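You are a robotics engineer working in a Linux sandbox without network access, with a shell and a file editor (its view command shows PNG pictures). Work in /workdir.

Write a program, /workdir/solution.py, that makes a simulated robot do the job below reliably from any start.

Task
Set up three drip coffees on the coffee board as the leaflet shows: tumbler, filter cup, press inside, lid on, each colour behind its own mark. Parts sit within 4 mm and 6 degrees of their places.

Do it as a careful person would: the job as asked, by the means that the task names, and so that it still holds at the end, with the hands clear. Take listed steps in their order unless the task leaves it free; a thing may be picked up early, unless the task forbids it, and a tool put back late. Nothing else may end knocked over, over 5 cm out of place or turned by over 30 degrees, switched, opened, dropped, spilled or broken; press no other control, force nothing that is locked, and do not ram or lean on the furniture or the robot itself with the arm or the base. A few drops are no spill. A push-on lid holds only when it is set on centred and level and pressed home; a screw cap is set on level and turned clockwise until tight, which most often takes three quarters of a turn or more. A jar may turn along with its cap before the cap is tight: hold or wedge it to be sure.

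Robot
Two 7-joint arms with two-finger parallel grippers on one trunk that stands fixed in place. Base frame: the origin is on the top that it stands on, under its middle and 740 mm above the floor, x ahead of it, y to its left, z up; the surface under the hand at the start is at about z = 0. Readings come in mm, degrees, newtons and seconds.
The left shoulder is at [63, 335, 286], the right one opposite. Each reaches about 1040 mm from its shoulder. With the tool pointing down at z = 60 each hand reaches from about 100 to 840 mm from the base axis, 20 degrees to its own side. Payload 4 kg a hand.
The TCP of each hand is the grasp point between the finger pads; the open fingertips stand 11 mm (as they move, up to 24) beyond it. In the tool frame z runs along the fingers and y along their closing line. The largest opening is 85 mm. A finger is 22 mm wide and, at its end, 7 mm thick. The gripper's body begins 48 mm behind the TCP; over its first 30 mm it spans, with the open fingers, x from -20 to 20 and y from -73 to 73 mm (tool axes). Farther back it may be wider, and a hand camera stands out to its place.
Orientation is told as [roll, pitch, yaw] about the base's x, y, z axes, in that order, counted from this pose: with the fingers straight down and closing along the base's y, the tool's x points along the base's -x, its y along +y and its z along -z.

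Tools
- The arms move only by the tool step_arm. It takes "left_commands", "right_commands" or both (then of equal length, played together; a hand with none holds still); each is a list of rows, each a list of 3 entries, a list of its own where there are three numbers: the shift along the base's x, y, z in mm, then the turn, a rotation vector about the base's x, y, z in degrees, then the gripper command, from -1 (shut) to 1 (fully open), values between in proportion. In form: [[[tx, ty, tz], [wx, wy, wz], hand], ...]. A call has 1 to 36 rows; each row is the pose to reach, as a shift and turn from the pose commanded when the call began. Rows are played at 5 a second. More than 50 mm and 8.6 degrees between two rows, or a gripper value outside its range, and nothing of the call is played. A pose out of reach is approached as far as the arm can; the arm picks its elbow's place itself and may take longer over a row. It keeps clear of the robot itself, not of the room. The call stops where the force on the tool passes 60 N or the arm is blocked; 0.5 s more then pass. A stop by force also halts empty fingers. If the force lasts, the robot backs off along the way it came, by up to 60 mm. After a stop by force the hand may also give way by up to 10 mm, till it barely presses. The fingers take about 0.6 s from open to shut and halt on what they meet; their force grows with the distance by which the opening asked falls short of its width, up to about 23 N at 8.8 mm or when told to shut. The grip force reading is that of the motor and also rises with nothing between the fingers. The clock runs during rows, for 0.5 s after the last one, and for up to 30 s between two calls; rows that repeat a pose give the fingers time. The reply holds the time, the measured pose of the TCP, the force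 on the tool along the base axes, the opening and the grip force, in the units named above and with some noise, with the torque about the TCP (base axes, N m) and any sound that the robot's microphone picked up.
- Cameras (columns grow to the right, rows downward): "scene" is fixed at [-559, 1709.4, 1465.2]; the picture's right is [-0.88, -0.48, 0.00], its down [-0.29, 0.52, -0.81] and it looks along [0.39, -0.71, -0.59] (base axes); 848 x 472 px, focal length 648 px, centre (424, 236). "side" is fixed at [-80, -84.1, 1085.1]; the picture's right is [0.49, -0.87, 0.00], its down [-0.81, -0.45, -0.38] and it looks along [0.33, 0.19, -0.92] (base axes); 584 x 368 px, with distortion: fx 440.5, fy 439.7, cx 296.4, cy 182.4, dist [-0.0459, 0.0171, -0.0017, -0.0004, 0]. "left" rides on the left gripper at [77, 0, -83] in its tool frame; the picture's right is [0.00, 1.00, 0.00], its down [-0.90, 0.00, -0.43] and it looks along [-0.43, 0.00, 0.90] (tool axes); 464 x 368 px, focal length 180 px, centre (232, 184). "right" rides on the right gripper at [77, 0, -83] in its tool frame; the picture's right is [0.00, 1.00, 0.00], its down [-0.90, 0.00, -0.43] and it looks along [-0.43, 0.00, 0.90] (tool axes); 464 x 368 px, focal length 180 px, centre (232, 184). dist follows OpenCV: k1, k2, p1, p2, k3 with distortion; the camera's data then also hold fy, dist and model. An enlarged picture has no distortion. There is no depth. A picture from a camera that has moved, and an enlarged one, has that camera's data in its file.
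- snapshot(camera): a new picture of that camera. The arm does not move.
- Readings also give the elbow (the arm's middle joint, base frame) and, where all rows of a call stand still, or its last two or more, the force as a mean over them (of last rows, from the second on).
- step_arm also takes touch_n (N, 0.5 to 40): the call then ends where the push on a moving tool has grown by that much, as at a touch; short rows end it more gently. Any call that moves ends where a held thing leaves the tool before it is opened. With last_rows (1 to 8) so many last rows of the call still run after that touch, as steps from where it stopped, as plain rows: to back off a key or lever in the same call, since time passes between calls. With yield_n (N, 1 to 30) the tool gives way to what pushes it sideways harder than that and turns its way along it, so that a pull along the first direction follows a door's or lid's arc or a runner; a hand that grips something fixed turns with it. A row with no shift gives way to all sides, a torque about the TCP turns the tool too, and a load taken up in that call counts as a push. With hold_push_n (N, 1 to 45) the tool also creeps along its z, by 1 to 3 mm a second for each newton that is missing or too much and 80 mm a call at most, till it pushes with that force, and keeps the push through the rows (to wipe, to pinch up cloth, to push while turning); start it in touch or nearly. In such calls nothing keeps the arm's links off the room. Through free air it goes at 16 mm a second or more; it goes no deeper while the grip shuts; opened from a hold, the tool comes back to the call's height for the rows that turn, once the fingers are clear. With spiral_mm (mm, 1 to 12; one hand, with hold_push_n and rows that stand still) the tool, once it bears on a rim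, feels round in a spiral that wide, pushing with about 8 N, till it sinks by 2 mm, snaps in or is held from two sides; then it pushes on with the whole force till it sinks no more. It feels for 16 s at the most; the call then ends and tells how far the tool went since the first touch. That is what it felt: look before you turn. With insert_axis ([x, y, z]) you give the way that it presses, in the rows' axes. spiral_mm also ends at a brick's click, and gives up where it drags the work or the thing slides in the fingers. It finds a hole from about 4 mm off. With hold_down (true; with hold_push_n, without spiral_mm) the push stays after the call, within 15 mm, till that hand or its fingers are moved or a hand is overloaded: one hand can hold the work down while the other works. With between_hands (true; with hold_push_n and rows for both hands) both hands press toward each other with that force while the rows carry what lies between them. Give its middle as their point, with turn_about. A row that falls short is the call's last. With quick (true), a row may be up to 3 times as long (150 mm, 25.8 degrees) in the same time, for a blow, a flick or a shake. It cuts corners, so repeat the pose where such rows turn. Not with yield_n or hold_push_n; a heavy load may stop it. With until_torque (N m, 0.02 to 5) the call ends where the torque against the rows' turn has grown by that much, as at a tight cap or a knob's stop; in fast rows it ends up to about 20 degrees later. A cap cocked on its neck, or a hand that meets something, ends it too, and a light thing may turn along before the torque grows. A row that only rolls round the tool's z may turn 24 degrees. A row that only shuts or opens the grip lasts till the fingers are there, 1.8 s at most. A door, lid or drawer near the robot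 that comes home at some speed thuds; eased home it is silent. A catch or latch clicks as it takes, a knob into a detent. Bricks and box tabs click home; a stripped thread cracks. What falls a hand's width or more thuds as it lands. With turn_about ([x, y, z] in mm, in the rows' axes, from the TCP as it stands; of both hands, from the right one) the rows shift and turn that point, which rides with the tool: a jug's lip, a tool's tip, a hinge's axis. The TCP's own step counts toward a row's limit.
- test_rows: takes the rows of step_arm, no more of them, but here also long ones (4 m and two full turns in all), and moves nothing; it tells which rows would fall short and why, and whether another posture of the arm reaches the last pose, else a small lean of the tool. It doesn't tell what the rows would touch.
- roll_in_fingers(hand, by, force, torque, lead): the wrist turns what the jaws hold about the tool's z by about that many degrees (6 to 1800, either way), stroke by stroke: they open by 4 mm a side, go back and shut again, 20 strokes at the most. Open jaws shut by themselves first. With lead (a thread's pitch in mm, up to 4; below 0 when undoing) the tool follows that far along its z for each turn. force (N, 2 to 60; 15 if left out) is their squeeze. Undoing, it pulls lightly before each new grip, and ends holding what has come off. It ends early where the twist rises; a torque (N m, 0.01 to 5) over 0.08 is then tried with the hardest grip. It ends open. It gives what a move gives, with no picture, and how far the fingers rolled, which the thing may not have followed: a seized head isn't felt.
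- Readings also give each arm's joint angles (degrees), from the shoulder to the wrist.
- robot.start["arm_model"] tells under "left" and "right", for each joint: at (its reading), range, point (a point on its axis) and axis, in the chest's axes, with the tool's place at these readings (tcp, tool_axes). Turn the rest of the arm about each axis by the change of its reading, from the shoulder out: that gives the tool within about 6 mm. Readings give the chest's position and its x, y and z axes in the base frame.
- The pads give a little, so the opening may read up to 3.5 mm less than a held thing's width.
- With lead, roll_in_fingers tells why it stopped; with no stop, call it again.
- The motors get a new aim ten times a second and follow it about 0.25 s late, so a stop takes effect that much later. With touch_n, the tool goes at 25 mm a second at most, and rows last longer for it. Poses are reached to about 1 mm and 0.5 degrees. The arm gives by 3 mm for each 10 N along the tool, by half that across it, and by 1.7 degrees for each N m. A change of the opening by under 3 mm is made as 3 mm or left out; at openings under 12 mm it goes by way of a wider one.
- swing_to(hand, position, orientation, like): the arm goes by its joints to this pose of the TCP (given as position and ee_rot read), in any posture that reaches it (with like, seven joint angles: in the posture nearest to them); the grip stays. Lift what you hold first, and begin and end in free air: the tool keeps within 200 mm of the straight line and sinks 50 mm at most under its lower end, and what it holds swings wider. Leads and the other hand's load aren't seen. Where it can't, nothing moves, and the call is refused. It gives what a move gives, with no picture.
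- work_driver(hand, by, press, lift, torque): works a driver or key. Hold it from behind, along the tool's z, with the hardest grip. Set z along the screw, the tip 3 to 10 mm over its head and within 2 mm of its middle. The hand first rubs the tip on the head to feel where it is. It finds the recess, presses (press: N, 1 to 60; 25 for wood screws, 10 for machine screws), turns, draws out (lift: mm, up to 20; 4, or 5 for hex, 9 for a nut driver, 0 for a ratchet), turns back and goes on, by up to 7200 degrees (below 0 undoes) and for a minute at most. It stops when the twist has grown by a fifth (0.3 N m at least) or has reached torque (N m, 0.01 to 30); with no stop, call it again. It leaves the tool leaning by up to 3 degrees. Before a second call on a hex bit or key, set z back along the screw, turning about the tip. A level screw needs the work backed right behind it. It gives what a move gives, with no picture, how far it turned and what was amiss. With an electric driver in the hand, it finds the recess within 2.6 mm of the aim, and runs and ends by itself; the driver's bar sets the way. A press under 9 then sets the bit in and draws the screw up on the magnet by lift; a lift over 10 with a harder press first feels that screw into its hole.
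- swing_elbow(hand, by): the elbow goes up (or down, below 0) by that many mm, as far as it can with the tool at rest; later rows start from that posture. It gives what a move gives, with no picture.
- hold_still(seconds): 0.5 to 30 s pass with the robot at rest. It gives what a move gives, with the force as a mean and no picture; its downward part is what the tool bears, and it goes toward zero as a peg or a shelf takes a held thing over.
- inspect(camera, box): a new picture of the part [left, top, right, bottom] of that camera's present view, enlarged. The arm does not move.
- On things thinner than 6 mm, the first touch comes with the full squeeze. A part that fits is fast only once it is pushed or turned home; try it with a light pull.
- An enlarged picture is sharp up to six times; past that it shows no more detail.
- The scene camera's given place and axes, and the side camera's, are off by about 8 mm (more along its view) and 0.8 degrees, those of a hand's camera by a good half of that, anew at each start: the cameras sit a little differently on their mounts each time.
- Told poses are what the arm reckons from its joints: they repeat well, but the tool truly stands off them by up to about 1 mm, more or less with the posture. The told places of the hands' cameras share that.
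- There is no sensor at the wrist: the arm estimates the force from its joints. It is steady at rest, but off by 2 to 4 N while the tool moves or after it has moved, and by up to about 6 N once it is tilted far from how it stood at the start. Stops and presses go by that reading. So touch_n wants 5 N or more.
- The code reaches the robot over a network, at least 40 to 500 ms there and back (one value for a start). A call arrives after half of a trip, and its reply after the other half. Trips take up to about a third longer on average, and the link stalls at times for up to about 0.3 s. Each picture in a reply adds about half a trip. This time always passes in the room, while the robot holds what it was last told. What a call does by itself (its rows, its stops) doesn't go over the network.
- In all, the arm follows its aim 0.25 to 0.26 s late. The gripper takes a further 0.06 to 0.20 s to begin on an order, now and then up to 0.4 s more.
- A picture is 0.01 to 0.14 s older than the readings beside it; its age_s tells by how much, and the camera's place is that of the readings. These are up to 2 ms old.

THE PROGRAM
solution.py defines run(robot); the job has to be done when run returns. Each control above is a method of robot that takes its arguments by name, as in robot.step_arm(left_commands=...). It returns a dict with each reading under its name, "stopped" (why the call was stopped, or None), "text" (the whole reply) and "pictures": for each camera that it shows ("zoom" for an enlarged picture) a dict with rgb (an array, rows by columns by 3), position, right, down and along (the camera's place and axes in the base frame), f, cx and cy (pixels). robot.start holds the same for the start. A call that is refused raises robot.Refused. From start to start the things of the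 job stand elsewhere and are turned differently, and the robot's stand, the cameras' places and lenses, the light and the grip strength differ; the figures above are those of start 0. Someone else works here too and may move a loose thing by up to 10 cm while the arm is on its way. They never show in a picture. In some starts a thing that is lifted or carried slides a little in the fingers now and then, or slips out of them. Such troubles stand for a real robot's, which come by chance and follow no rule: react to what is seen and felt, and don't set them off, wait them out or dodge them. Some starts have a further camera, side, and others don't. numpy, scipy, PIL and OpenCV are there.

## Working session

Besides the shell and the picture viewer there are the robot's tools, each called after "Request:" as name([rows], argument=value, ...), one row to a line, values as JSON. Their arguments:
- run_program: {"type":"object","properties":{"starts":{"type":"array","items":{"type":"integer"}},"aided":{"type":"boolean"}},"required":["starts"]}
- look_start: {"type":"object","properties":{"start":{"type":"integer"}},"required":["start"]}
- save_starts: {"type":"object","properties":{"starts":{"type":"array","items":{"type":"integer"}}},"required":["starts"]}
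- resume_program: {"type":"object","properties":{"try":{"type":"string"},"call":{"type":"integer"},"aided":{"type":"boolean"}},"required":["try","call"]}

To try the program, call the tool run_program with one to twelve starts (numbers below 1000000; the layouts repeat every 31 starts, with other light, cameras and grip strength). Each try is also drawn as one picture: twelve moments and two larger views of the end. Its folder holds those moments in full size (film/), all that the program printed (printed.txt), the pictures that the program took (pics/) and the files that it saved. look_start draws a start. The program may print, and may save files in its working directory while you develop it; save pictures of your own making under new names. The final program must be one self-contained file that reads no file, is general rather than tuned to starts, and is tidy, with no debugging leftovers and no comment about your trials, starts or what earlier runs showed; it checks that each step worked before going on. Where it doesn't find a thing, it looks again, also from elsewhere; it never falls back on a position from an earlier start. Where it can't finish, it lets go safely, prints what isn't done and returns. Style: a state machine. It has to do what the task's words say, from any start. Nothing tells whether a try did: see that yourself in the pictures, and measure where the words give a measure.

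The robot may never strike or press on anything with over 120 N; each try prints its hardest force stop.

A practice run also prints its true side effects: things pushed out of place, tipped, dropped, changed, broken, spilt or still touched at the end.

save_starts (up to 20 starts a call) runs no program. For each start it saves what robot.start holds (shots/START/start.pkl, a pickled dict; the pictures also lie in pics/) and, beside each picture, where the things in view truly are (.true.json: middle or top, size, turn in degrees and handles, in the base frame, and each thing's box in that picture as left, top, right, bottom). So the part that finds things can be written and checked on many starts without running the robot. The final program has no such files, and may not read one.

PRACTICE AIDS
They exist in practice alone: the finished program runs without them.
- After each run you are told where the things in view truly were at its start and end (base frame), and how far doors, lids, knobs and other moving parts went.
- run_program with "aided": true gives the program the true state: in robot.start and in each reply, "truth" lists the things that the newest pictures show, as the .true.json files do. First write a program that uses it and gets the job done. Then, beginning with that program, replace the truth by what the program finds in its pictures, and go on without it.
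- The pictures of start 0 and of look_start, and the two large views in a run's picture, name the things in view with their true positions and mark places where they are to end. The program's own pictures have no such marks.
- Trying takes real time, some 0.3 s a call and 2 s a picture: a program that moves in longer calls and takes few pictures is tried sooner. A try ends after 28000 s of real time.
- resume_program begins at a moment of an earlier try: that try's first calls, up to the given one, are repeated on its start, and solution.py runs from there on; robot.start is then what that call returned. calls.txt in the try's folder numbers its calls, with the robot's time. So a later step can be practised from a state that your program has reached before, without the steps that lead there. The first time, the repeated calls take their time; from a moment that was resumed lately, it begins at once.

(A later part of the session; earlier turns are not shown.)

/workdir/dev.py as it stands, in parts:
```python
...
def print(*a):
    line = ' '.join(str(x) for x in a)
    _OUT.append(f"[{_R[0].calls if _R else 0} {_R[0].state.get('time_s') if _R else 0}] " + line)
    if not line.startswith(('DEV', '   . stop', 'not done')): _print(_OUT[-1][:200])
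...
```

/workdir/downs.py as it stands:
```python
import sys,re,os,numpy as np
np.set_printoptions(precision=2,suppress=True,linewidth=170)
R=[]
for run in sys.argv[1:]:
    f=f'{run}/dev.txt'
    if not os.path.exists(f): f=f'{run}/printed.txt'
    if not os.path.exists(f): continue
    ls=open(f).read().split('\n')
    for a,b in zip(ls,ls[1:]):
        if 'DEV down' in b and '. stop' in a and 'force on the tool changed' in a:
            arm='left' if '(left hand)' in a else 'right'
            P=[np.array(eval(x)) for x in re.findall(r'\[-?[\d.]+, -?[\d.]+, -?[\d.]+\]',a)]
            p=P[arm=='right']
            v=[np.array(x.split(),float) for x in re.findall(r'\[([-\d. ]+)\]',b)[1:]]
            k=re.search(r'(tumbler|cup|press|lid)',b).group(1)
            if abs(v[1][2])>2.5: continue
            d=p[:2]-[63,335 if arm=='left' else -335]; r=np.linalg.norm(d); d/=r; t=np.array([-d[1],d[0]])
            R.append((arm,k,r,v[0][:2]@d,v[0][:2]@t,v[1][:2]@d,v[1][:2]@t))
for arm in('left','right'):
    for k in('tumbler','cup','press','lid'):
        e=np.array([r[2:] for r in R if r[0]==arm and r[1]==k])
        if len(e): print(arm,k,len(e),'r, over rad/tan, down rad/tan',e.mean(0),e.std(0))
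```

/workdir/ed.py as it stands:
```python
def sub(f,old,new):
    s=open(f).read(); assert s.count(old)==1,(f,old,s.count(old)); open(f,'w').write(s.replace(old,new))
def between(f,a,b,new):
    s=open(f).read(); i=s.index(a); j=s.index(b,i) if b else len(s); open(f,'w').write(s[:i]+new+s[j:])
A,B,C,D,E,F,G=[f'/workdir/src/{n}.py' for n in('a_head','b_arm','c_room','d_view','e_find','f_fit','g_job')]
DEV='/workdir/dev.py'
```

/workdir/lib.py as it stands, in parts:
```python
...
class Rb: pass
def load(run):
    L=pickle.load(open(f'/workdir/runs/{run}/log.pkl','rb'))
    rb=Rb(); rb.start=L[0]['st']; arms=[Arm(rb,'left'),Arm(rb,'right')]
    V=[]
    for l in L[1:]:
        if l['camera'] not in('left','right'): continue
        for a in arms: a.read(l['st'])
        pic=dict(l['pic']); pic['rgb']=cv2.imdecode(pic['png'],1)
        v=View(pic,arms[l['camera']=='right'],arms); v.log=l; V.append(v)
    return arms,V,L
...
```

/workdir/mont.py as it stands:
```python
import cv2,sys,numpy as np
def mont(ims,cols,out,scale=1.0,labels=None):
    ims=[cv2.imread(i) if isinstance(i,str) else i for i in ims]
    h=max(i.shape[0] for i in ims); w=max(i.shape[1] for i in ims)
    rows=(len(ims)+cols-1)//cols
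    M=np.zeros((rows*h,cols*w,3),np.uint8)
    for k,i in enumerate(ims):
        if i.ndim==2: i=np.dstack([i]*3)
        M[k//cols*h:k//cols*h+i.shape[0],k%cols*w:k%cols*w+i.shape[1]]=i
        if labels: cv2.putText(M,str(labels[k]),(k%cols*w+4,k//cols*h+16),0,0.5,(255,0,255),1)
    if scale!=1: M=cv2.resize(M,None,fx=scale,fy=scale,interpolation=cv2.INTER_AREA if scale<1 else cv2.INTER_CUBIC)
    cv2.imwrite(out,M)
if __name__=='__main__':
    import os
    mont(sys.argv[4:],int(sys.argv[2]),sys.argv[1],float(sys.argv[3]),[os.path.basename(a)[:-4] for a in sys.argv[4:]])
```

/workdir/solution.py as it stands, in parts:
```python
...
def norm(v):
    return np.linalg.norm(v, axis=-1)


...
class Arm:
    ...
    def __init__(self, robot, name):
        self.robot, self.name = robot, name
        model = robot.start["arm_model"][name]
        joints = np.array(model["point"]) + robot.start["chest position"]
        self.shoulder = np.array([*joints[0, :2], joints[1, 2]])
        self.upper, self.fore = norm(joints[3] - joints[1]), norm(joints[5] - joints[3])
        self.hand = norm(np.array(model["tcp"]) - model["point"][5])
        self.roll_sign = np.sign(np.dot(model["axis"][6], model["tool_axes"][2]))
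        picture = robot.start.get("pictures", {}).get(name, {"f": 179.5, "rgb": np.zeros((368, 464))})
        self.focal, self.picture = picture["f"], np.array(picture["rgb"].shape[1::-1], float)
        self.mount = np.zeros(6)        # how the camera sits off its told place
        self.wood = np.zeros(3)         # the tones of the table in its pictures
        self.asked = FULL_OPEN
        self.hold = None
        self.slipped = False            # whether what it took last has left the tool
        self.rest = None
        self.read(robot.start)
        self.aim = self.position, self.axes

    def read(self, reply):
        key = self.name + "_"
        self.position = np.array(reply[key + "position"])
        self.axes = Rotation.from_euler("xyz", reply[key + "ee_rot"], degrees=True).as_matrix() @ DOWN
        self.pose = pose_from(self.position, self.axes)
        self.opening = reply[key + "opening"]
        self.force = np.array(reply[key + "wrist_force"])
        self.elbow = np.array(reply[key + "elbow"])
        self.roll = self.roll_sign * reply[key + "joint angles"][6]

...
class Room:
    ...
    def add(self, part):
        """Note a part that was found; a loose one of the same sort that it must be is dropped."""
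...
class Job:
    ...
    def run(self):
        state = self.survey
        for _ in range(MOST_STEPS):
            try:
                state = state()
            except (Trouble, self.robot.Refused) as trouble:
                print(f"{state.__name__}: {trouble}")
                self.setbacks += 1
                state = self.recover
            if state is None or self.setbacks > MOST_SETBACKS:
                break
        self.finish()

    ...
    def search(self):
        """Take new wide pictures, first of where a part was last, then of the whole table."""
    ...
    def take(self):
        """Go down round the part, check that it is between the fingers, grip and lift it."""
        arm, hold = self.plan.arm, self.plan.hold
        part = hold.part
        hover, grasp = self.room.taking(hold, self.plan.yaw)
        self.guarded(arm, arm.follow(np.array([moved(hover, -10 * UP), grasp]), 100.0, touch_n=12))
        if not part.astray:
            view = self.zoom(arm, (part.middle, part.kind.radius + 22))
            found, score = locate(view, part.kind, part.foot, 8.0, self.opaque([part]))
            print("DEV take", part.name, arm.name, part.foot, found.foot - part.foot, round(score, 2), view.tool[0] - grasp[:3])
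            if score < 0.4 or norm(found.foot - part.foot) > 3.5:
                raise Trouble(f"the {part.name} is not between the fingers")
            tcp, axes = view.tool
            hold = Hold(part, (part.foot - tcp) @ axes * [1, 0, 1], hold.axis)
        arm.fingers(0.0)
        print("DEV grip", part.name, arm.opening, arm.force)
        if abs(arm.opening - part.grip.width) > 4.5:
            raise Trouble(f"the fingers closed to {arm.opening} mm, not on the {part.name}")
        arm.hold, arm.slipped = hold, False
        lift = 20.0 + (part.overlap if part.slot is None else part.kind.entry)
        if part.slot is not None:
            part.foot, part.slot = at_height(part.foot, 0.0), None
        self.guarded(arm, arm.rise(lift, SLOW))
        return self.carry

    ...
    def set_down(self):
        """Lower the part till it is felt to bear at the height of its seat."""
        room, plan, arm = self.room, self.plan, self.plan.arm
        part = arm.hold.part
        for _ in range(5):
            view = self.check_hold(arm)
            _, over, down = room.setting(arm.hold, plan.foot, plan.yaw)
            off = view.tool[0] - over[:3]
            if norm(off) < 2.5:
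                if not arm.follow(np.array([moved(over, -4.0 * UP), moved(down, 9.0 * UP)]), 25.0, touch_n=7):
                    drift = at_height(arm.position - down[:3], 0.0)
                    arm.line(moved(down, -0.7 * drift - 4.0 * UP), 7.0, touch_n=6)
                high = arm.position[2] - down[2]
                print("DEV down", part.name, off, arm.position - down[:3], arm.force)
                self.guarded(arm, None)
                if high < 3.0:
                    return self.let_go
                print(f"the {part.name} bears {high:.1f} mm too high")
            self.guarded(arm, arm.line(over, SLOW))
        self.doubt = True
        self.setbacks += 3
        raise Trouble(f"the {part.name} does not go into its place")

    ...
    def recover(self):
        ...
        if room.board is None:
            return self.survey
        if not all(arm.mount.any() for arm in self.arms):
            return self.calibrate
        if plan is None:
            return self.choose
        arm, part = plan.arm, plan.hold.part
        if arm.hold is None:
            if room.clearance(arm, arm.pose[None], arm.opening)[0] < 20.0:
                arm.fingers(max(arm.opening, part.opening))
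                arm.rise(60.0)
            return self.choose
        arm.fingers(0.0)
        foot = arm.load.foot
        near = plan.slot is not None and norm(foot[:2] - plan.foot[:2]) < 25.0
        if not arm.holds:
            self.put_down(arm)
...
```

Request:
run_program(starts=[110,111,112,113,114,115], aided=true)

```text
start 110: the program ran to its end; ended at 729 s after 397 calls; force stops 0; side effects: none; picture: runs/020_start110/film.png
truly, at the start (base frame, mm): coffee board middle [222.0, -52.0, 11.0], turned -81.0 degrees; milk tumbler middle [383.0, 123.0, 39.0], turned -21.0 degrees; filter cup middle [357.0, -426.0, 33.0], turned -92.0 degrees; filter press middle [183.0, 201.0, 15.0], turned -92.0 degrees; filter lid middle [150.0, -409.0, 15.0], turned -68.0 degrees; milk tumbler middle [437.0, 259.0, 39.0], turned -76.0 degrees; filter cup middle [489.0, -497.0, 33.0], turned -119.0 degrees; filter press middle [298.0, 263.0, 15.0], turned -90.0 degrees; filter lid middle [287.0, -292.0, 15.0], turned -148.0 degrees; milk tumbler middle [357.0, 390.0, 39.0], turned -114.0 degrees; filter cup middle [436.0, -297.0, 33.0], turned -84.0 degrees; filter press middle [232.0, 364.0, 15.0], turned -45.0 degrees; filter lid middle [255.0, -432.0, 15.0], turned -92.0 degrees; leaflet middle [554.0, -14.0, 133.0], turned -92.0 degrees
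truly, at the end (base frame, mm): coffee board middle [222.0, -52.0, 11.0], turned -81.0 degrees; milk tumbler middle [245.0, -153.0, 51.0], turned -51.0 degrees; filter cup middle [215.0, 54.0, 117.0], turned -16.0 degrees; filter press middle [245.0, -154.0, 127.0], turned -138.0 degrees; filter lid middle [214.0, 55.0, 159.0], turned 78.0 degrees; milk tumbler middle [228.0, -50.0, 51.0], turned -175.0 degrees; filter cup middle [229.0, -51.0, 117.0], turned -58.0 degrees; filter press middle [230.0, -51.0, 127.0], turned -149.0 degrees; filter lid middle [229.0, -51.0, 159.0], turned -73.0 degrees; milk tumbler middle [214.0, 53.0, 51.0], turned 171.0 degrees; filter cup middle [245.0, -154.0, 117.0], turned -59.0 degrees; filter press middle [214.0, 53.0, 127.0], turned -64.0 degrees; filter lid middle [245.0, -154.0, 159.0], turned 13.0 degrees
[136 235.0] the tumbler is not where it was
[397 728.7] three drip coffees are set up
[397 728.7] dev: calls 397 pictures 97 robot time 728.7 cpu 59

start 111: the program ran to its end; ended at 784 s after 416 calls; force stops 0; side effects: none; picture: runs/020_start111/film.png
truly, at the start (base frame, mm): coffee board middle [303.0, 155.0, 11.0], turned -90.0 degrees; milk tumbler middle [370.0, 370.0, 39.0], turned -90.0 degrees; filter cup middle [460.0, -208.0, 33.0], turned -113.0 degrees; filter press middle [183.0, 262.0, 15.0], turned 93.0 degrees; filter lid middle [181.0, -305.0, 15.0], turned -98.0 degrees; milk tumbler middle [364.0, 457.0, 39.0], turned 91.0 degrees; filter cup middle [357.0, -349.0, 33.0], turned 0.0 degrees; filter press middle [194.0, 410.0, 15.0], turned -116.0 degrees; filter lid middle [140.0, -81.0, 15.0], turned -120.0 degrees; milk tumbler middle [361.0, 556.0, 39.0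], turned -130.0 degrees; filter cup middle [377.0, -88.0, 33.0], turned -89.0 degrees; filter press middle [191.0, 548.0, 15.0], turned -107.0 degrees; filter lid middle [265.0, -195.0, 15.0], turned -124.0 degrees; leaflet middle [575.0, 159.0, 133.0], turned -77.0 degrees
truly, at the end (base frame, mm): coffee board middle [303.0, 155.0, 11.0], turned -90.0 degrees; milk tumbler middle [310.0, 50.0, 51.0], turned -166.0 degrees; filter cup middle [312.0, 261.0, 117.0], turned -69.0 degrees; filter press middle [312.0, 50.0, 127.0], turned 63.0 degrees; filter lid middle [312.0, 260.0, 159.0], turned -144.0 degrees; milk tumbler middle [310.0, 155.0, 51.0], turned -14.0 degrees; filter cup middle [311.0, 156.0, 117.0], turned 30.0 degrees; filter press middle [312.0, 262.0, 127.0], turned 138.0 degrees; filter lid middle [311.0, 156.0, 159.0], turned -151.0 degrees; milk tumbler middle [311.0, 260.0, 51.0], turned 155.0 degrees; filter cup middle [311.0, 51.0, 117.0], turned -89.0 degrees; filter press middle [310.0, 156.0, 127.0], turned 133.0 degrees; filter lid middle [311.0, 51.0, 159.0], turned -111.0 degrees
[331 639.5] the red lid is not where it was
[416 783.6] three drip coffees are set up
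[416 783.6] dev: calls 416 pictures 105 robot time 783.6 cpu 58

start 112: the program ran to its end; ended at 748 s after 392 calls; force stops 0; side effects: none; picture: runs/020_start112/film.png
truly, at the start (base frame, mm): coffee board middle [253.0, -14.0, 11.0], turned -160.0 degrees; milk tumbler middle [448.0, 249.0, 39.0], turned -74.0 degrees; filter cup middle [483.0, -301.0, 33.0], turned -75.0 degrees; filter press middle [361.0, 162.0, 15.0], turned -116.0 degrees; filter lid middle [359.0, -302.0, 15.0], turned -81.0 degrees; milk tumbler middle [431.0, 352.0, 39.0], turned -75.0 degrees; filter cup middle [376.0, -451.0, 33.0], turned -60.0 degrees; filter press middle [192.0, 381.0, 15.0], turned -92.0 degrees; filter lid middle [258.0, -190.0, 15.0], turned 86.0 degrees; milk tumbler middle [477.0, 451.0, 39.0], turned -62.0 degrees; filter cup middle [468.0, -184.0, 33.0], turned -86.0 degrees; filter press middle [287.0, 407.0, 15.0], turned -127.0 degrees; filter lid middle [264.0, -348.0, 15.0], turned -109.0 degrees; leaflet middle [635.0, -7.0, 133.0], turned -91.0 degrees
truly, at the end (base frame, mm): coffee board middle [253.0, -14.0, 11.0], turned -160.0 degrees; milk tumbler middle [158.0, -59.0, 51.0], turned -104.0 degrees; filter cup middle [354.0, 13.0, 117.0], turned -15.0 degrees; filter press middle [157.0, -59.0, 127.0], turned -162.0 degrees; filter lid middle [354.0, 13.0, 159.0], turned -36.0 degrees; milk tumbler middle [256.0, -22.0, 51.0], turned 150.0 degrees; filter cup middle [255.0, -22.0, 117.0], turned 30.0 degrees; filter press middle [255.0, -22.0, 127.0], turned -108.0 degrees; filter lid middle [255.0, -22.0, 159.0], turned 86.0 degrees; milk tumbler middle [355.0, 14.0, 51.0], turned 165.0 degrees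; filter cup middle [157.0, -59.0, 117.0], turned -43.0 degrees; filter press middle [353.0, 13.0, 127.0], turned 154.0 degrees; filter lid middle [156.0, -60.0, 159.0], turned -33.0 degrees
[149 282.3] take: the tumbler left the fingers
[151 286.5] the tumbler is not where it was
[392 747.4] three drip coffees are set up
[392 747.4] dev: calls 392 pictures 100 robot time 747.4 cpu 54

start 113: the program ran to its end; ended at 701 s after 395 calls; force stops 0; side effects: none; picture: runs/020_start113/film.png
truly, at the start (base frame, mm): coffee board middle [208.0, -166.0, 11.0], turned -98.0 degrees; milk tumbler middle [348.0, -18.0, 39.0], turned 86.0 degrees; filter cup middle [482.0, -453.0, 33.0], turned -109.0 degrees; filter press middle [312.0, 78.0, 15.0], turned -74.0 degrees; filter lid middle [124.0, -585.0, 15.0], turned -117.0 degrees; milk tumbler middle [414.0, 166.0, 39.0], turned -69.0 degrees; filter cup middle [279.0, -685.0, 33.0], turned -103.0 degrees; filter press middle [213.0, 101.0, 15.0], turned -122.0 degrees; filter lid middle [295.0, -405.0, 15.0], turned -114.0 degrees; milk tumbler middle [447.0, 253.0, 39.0], turned -90.0 degrees; filter cup middle [395.0, -285.0, 33.0], turned -84.0 degrees; filter press middle [148.0, 217.0, 15.0], turned -50.0 degrees; filter lid middle [342.0, -510.0, 15.0], turned -56.0 degrees; leaflet middle [620.0, -47.0, 133.0], turned -85.0 degrees
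truly, at the end (base frame, mm): coffee board middle [208.0, -166.0, 11.0], turned -98.0 degrees; milk tumbler middle [203.0, -271.0, 51.0], turned 56.0 degrees; filter cup middle [230.0, -63.0, 117.0], turned -4.0 degrees; filter press middle [204.0, -272.0, 127.0], turned -120.0 degrees; filter lid middle [230.0, -63.0, 159.0], turned 63.0 degrees; milk tumbler middle [216.0, -167.0, 51.0], turned -114.0 degrees; filter cup middle [217.0, -168.0, 117.0], turned -28.0 degrees; filter press middle [218.0, -168.0, 127.0], turned -137.0 degrees; filter lid middle [218.0, -168.0, 159.0], turned -39.0 degrees; milk tumbler middle [230.0, -63.0, 51.0], turned -165.0 degrees; filter cup middle [204.0, -272.0, 117.0], turned -40.0 degrees; filter press middle [231.0, -63.0, 127.0], turned -95.0 degrees; filter lid middle [204.0, -272.0, 159.0], turned 34.0 degrees
[395 700.7] three drip coffees are set up
[395 700.7] dev: calls 395 pictures 94 robot time 700.7 cpu 50

start 114: the program ran to its end; ended at 775 s after 457 calls; force stops 0; side effects: none; picture: runs/020_start114/film.png
truly, at the start (base frame, mm): coffee board middle [277.0, 14.0, 11.0], turned -26.0 degrees; milk tumbler middle [387.0, 207.0, 39.0], turned -93.0 degrees; filter cup middle [394.0, -312.0, 33.0], turned -99.0 degrees; filter press middle [193.0, 217.0, 15.0], turned 57.0 degrees; filter lid middle [242.0, -411.0, 15.0], turned 4.0 degrees; milk tumbler middle [449.0, 321.0, 39.0], turned -61.0 degrees; filter cup middle [374.0, -419.0, 33.0], turned -95.0 degrees; filter press middle [195.0, 375.0, 15.0], turned -105.0 degrees; filter lid middle [207.0, -164.0, 15.0], turned -104.0 degrees; milk tumbler middle [441.0, 451.0, 39.0], turned -91.0 degrees; filter cup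 middle [363.0, -188.0, 33.0], turned -100.0 degrees; filter press middle [285.0, 350.0, 15.0], turned -105.0 degrees; filter lid middle [228.0, -297.0, 15.0], turned -83.0 degrees; leaflet middle [581.0, -54.0, 133.0], turned -88.0 degrees
truly, at the end (base frame, mm): coffee board middle [277.0, 14.0, 11.0], turned -26.0 degrees; milk tumbler middle [186.0, 69.0, 51.0], turned -137.0 degrees; filter cup middle [187.0, 70.0, 117.0], turned -24.0 degrees; filter press middle [375.0, -24.0, 127.0], turned 13.0 degrees; filter lid middle [188.0, 70.0, 159.0], turned 139.0 degrees; milk tumbler middle [281.0, 22.0, 51.0], turned -95.0 degrees; filter cup middle [281.0, 22.0, 117.0], turned 10.0 degrees; filter press middle [187.0, 71.0, 127.0], turned -105.0 degrees; filter lid middle [281.0, 23.0, 159.0], turned -90.0 degrees; milk tumbler middle [374.0, -25.0, 51.0], turned -155.0 degrees; filter cup middle [375.0, -24.0, 117.0], turned -84.0 degrees; filter press middle [280.0, 23.0, 127.0], turned -157.0 degrees; filter lid middle [375.0, -24.0, 159.0], turned -38.0 degrees
[132 221.9] carry: the tumbler left the fingers
[134 225.8] the tumbler is not where it was
[301 530.2] carry: the press left the fingers
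[303 534.1] the press is not where it was
[457 774.8] three drip coffees are set up
[457 774.8] dev: calls 457 pictures 113 robot time 774.8 cpu 64

start 115: the program ran to its end; ended at 726 s after 385 calls; force stops 0; side effects: none; picture: runs/020_start115/film.png
truly, at the start (base frame, mm): coffee board middle [342.0, -252.0, 11.0], turned 61.0 degrees; milk tumbler middle [333.0, -16.0, 39.0], turned -24.0 degrees; filter cup middle [699.0, -384.0, 33.0], turned 20.0 degrees; filter press middle [140.0, -98.0, 15.0], turned -30.0 degrees; filter lid middle [682.0, -558.0, 15.0], turned -13.0 degrees; milk tumbler middle [257.0, 148.0, 39.0], turned -47.0 degrees; filter cup middle [830.0, -469.0, 33.0], turned 143.0 degrees; filter press middle [201.0, -29.0, 15.0], turned -14.0 degrees; filter lid middle [440.0, -399.0, 15.0], turned -73.0 degrees; milk tumbler middle [134.0, 201.0, 39.0], turned 27.0 degrees; filter cup middle [574.0, -271.0, 33.0], turned -58.0 degrees; filter press middle [144.0, 58.0, 15.0], turned -44.0 degrees; filter lid middle [534.0, -493.0, 15.0], turned -29.0 degrees; leaflet middle [610.0, -55.0, 133.0], turned -42.0 degrees
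truly, at the end (base frame, mm): coffee board middle [342.0, -252.0, 11.0], turned 61.0 degrees; milk tumbler middle [283.0, -340.0, 51.0], turned -85.0 degrees; filter cup middle [284.0, -340.0, 117.0], turned 81.0 degrees; filter press middle [283.0, -339.0, 127.0], turned -104.0 degrees; filter lid middle [285.0, -340.0, 159.0], turned 17.0 degrees; milk tumbler middle [335.0, -248.0, 51.0], turned -122.0 degrees; filter cup middle [335.0, -248.0, 117.0], turned 102.0 degrees; filter press middle [335.0, -248.0, 127.0], turned -74.0 degrees; filter lid middle [335.0, -248.0, 159.0], turned -43.0 degrees; milk tumbler middle [385.0, -157.0, 51.0], turned 101.0 degrees; filter cup middle [386.0, -157.0, 117.0], turned -43.0 degrees; filter press middle [386.0, -157.0, 127.0], turned 1.0 degrees; filter lid middle [386.0, -157.0, 159.0], turned 16.0 degrees
[385 725.8] three drip coffees are set up
[385 725.8] dev: calls 385 pictures 95 robot time 725.8 cpu 53
```

```bash
cd /workdir && python downs.py runs/020*; python finalerr.py runs/020*; python bias.py runs/020*
```

```text
left tumbler 16 r, over rad/tan, down rad/tan [430.66   0.13  -0.06   0.32   0.  ] [111.84   0.4    0.4    0.4    0.28]
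left press 8 r, over rad/tan, down rad/tan [384.04  -0.04   0.     0.18  -0.2 ] [79.15  0.26  0.37  0.33  0.18]
right tumbler 1 r, over rad/tan, down rad/tan [221.66   0.2   -0.2   -0.2    0.2 ] [0. 0. 0. 0. 0.]
right cup 17 r, over rad/tan, down rad/tan [358.51   0.07   0.13   0.47   0.12] [113.84   0.45   0.32   0.37   0.3 ]
right press 9 r, over rad/tan, down rad/tan [354.45   0.04  -0.49   0.25  -0.06] [80.74  0.31  0.52  0.44  0.33]
right lid 16 r, over rad/tan, down rad/tan [363.4   -0.22  -0.03   0.27   0.09] [123.89   0.31   0.3    0.37   0.35]
020_start110 worst ('lid', 0) 2.1 tilt 0 
020_start111 worst ('press', 0) 2.2 tilt 0 
020_start112 worst ('lid', 2) 2.8 tilt 0 [array([ 0.9, -1.6]), array([-0.1, -1.6]), array([-0.1, -1.6]), array([-1.1, -2.6])]
020_start113 worst ('cup', 2) 2.8 tilt 0 [array([1.7, 0.1]), array([ 2.7, -0.9]), array([ 2.7, -0.9]), array([ 2.7, -0.9])]
020_start114 worst ('press', 0) 3.9 tilt 0 [array([-0.1,  1.8]), array([0.9, 2.8]), array([0.9, 3.8]), array([1.9, 2.8])]
020_start115 worst ('press', 0) 1.5 tilt 0 
tumbler slot rms 1.18 [1.8 1.8 2.  2. ]
cup slot rms 1.43 [1.6 1.8 2.8 2.9] | parent rms 1.18 [1.4 1.4 1.4 1.4]
press slot rms 1.71 [2.2 2.3 2.8 3.9] | parent rms 0.91 [1.4 1.4 1.4 1.4]
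lid slot rms 1.69 [2.3 2.8 2.8 3.3] | parent rms 0.71 [1.  1.  1.4 1.4]
tumbler left 17 end-par [-0.18  0.12]±[0.89 0.76] tool [ 0.26 -0.06]±[0.9  0.72]
      over-par [ 0.05 -0.18]±[0.58 0.74] end-over [-0.24  0.29]±[0.64 0.57] over-told [0.07 0.28]±[0.32 0.52] par moved [0. 0.]±[0. 0.]
tumbler right 1 end-par [-1.1  -0.04]±[0. 0.] tool [ 1.07 -0.25]±[0. 0.]
      over-par [-1.1  -0.04]±[0. 0.] end-over [0. 0.]±[0. 0.] over-told [-1.31  0.48]±[0. 0.] par moved [0. 0.]±[0. 0.]
cup right 18 end-par [0.33 0.28]±[0.58 0.65] tool [-0.4   0.09]±[0.67 0.57]
      over-par [0.06 0.22]±[0.52 0.53] end-over [0.28 0.06]±[0.73 0.62] over-told [-0.36 -0.42]±[0.46 0.66] par moved [0. 0.]±[0. 0.]
press left 9 end-par [ 0.22 -0.33]±[0.92 0.82] tool [-0.24 -0.22]±[0.87 0.89]
      over-par [ 0.11 -0.22]±[0.31 0.63] end-over [ 0.11 -0.11]±[0.99 1.1 ] over-told [ 0.04 -0.05]±[0.34 0.46] par moved [ 0.22 -0.56]±[0.42 0.5 ]
press right 9 end-par [0.11 0.  ]±[0.57 0.67] tool [-0.06  0.06]±[0.39 0.79]
      over-par [ 0.33 -0.22]±[0.67 0.63] end-over [-0.22  0.22]±[0.92 0.63] over-told [-0.31 -0.03]±[0.6 0.3] par moved [0.11 0.  ]±[0.57 0.47]
lid right 18 end-par [0.06 0.  ]±[0.52 0.47] tool [-0.14  0.06]±[0.52 0.45]
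      over-par [-0.22  0.06]±[0.53 0.52] end-over [ 0.28 -0.06]±[0.56 0.62] over-told [-0.42 -0.27]±[0.65 0.94] par moved [0. 0.]±[0. 0.]
```

```bash
cd /workdir && cp -r src src_before_final && python - <<'EOF'
from ed import *
sub(B,'''robot.start.get("pictures", {}).get(name, {"f": 179.5, "rgb": np.zeros((368, 464))})''','''robot.start["pictures"][name]''')
sub('/workdir/lib.py',"rb=Rb(); rb.start=L[0]['st'];","rb=Rb(); rb.start=dict(L[0]['st'],pictures={n:{'f':179.5,'rgb':np.zeros((368,464))} for n in('left','right')});")
sub(G,'''            except (Trouble, self.robot.Refused) as trouble:
                print(f"{state.__name__}: {trouble}")''','''            except (Trouble, self.robot.Refused, ValueError, cv2.error) as trouble:
                print(f"{state.__name__}: {trouble}")''')
EOF
cat > build.sh <<'EOF'
#!/bin/bash
cd /workdir
if [ "$1" = final ]; then cat src/[a-h]_*.py | grep -v 'print("DEV' > solution.py; else cat src/[a-h]_*.py dev.py > solution.py; fi
python -c "import solution" && wc -l solution.py
EOF
./build.sh final; awk 'length>120{print FNR": "length}' solution.py; python -m pyflakes solution.py 2>&1 | head; python -m pycodestyle --max-line-length=120 solution.py 2>&1 | head -5
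python - <<'EOF'
import ast,re,collections
src=open('/workdir/solution.py').read(); tree=ast.parse(src)
names=set()
for n in ast.walk(tree):
    if isinstance(n,(ast.FunctionDef,ast.ClassDef)): names.add(n.name)
    if isinstance(n,ast.Name) and isinstance(n.ctx,ast.Store): names.add(n.id)
    if isinstance(n,ast.Attribute) and isinstance(n.ctx,ast.Store): names.add(n.attr)
loads=collections.Counter()
for n in ast.walk(tree):
    if isinstance(n,ast.Name) and isinstance(n.ctx,ast.Load): loads[n.id]+=1
    if isinstance(n,ast.Attribute) and isinstance(n.ctx,ast.Load): loads[n.attr]+=1
print('never read:',sorted(n for n in names if not loads[n]))
for f in ast.walk(tree):
    if isinstance(f,ast.FunctionDef):
        l={n.id for n in ast.walk(f) if isinstance(n,ast.Name) and isinstance(n.ctx,ast.Load)}
        s={n.id for n in ast.walk(f) if isinstance(n,ast.Name) and isinstance(n.ctx,ast.Store)}|{a.arg for a in f.args.args}
        u=s-l-{'_','self'}
        if u: print(f.name,u)
print([ (i+1) for i,(a,b,c) in enumerate(zip(src.split('\n'),src.split('\n')[1:],src.split('\n')[2:])) if not a and not b and not c])
EOF
grep -n -i -E "dev|debug|start [0-9]|trial|truth" solution.py
```

```text
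1866 solution.py
python3.13: No module named pyflakes
python3.13: No module named pycodestyle
never read: ['_', '__init__', 'force']
[]
```

```bash
cd /workdir && python - <<'EOF'
from ed import *
sub(B,'''        self.force = np.array(reply[key + "wrist_force"])
''','')
sub(G,'arm.opening, arm.force)','arm.opening)')
sub(G,'down[:3], arm.force)','down[:3])')
EOF
./build.sh final; md5sum solution.py
cat > judge.py <<'EOF'
"""Offsets from the 'truly, at the end' lines, pasted on stdin as: start | board x y yaw | kind x y z ..."""
import sys,re,numpy as np
for line in sys.stdin:
    m=re.search(r'coffee board middle \[(.*?)\], turned (\S+)',line)
    if not m: continue
    c=np.array(eval(m[1])); a=np.radians(float(m[2])); R=np.array([[np.cos(a),-np.sin(a)],[np.sin(a),np.cos(a)]]); S=[c[:2]+R@[x,8] for x in(-105,0,105)]
    Z={'tumbler':51,'cup':117,'press':127,'lid':159}; got={}
    for k,p in re.findall(r'(tumbler|cup|press|lid) middle \[(.*?)\]',line):
        p=np.array(eval(p)); i=int(np.argmin([np.linalg.norm(p[:2]-s) for s in S])); got[k,i]=np.linalg.norm(np.r_[p[:2]-S[i],p[2]-Z[k]])
    w=max(got,key=got.get); print(line.split()[0],len(got),'worst',w,round(got[w],1))
EOF
```

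```text
1865 solution.py
ea20f62c055c2b725b0f5d982c54743e  solution.py
```

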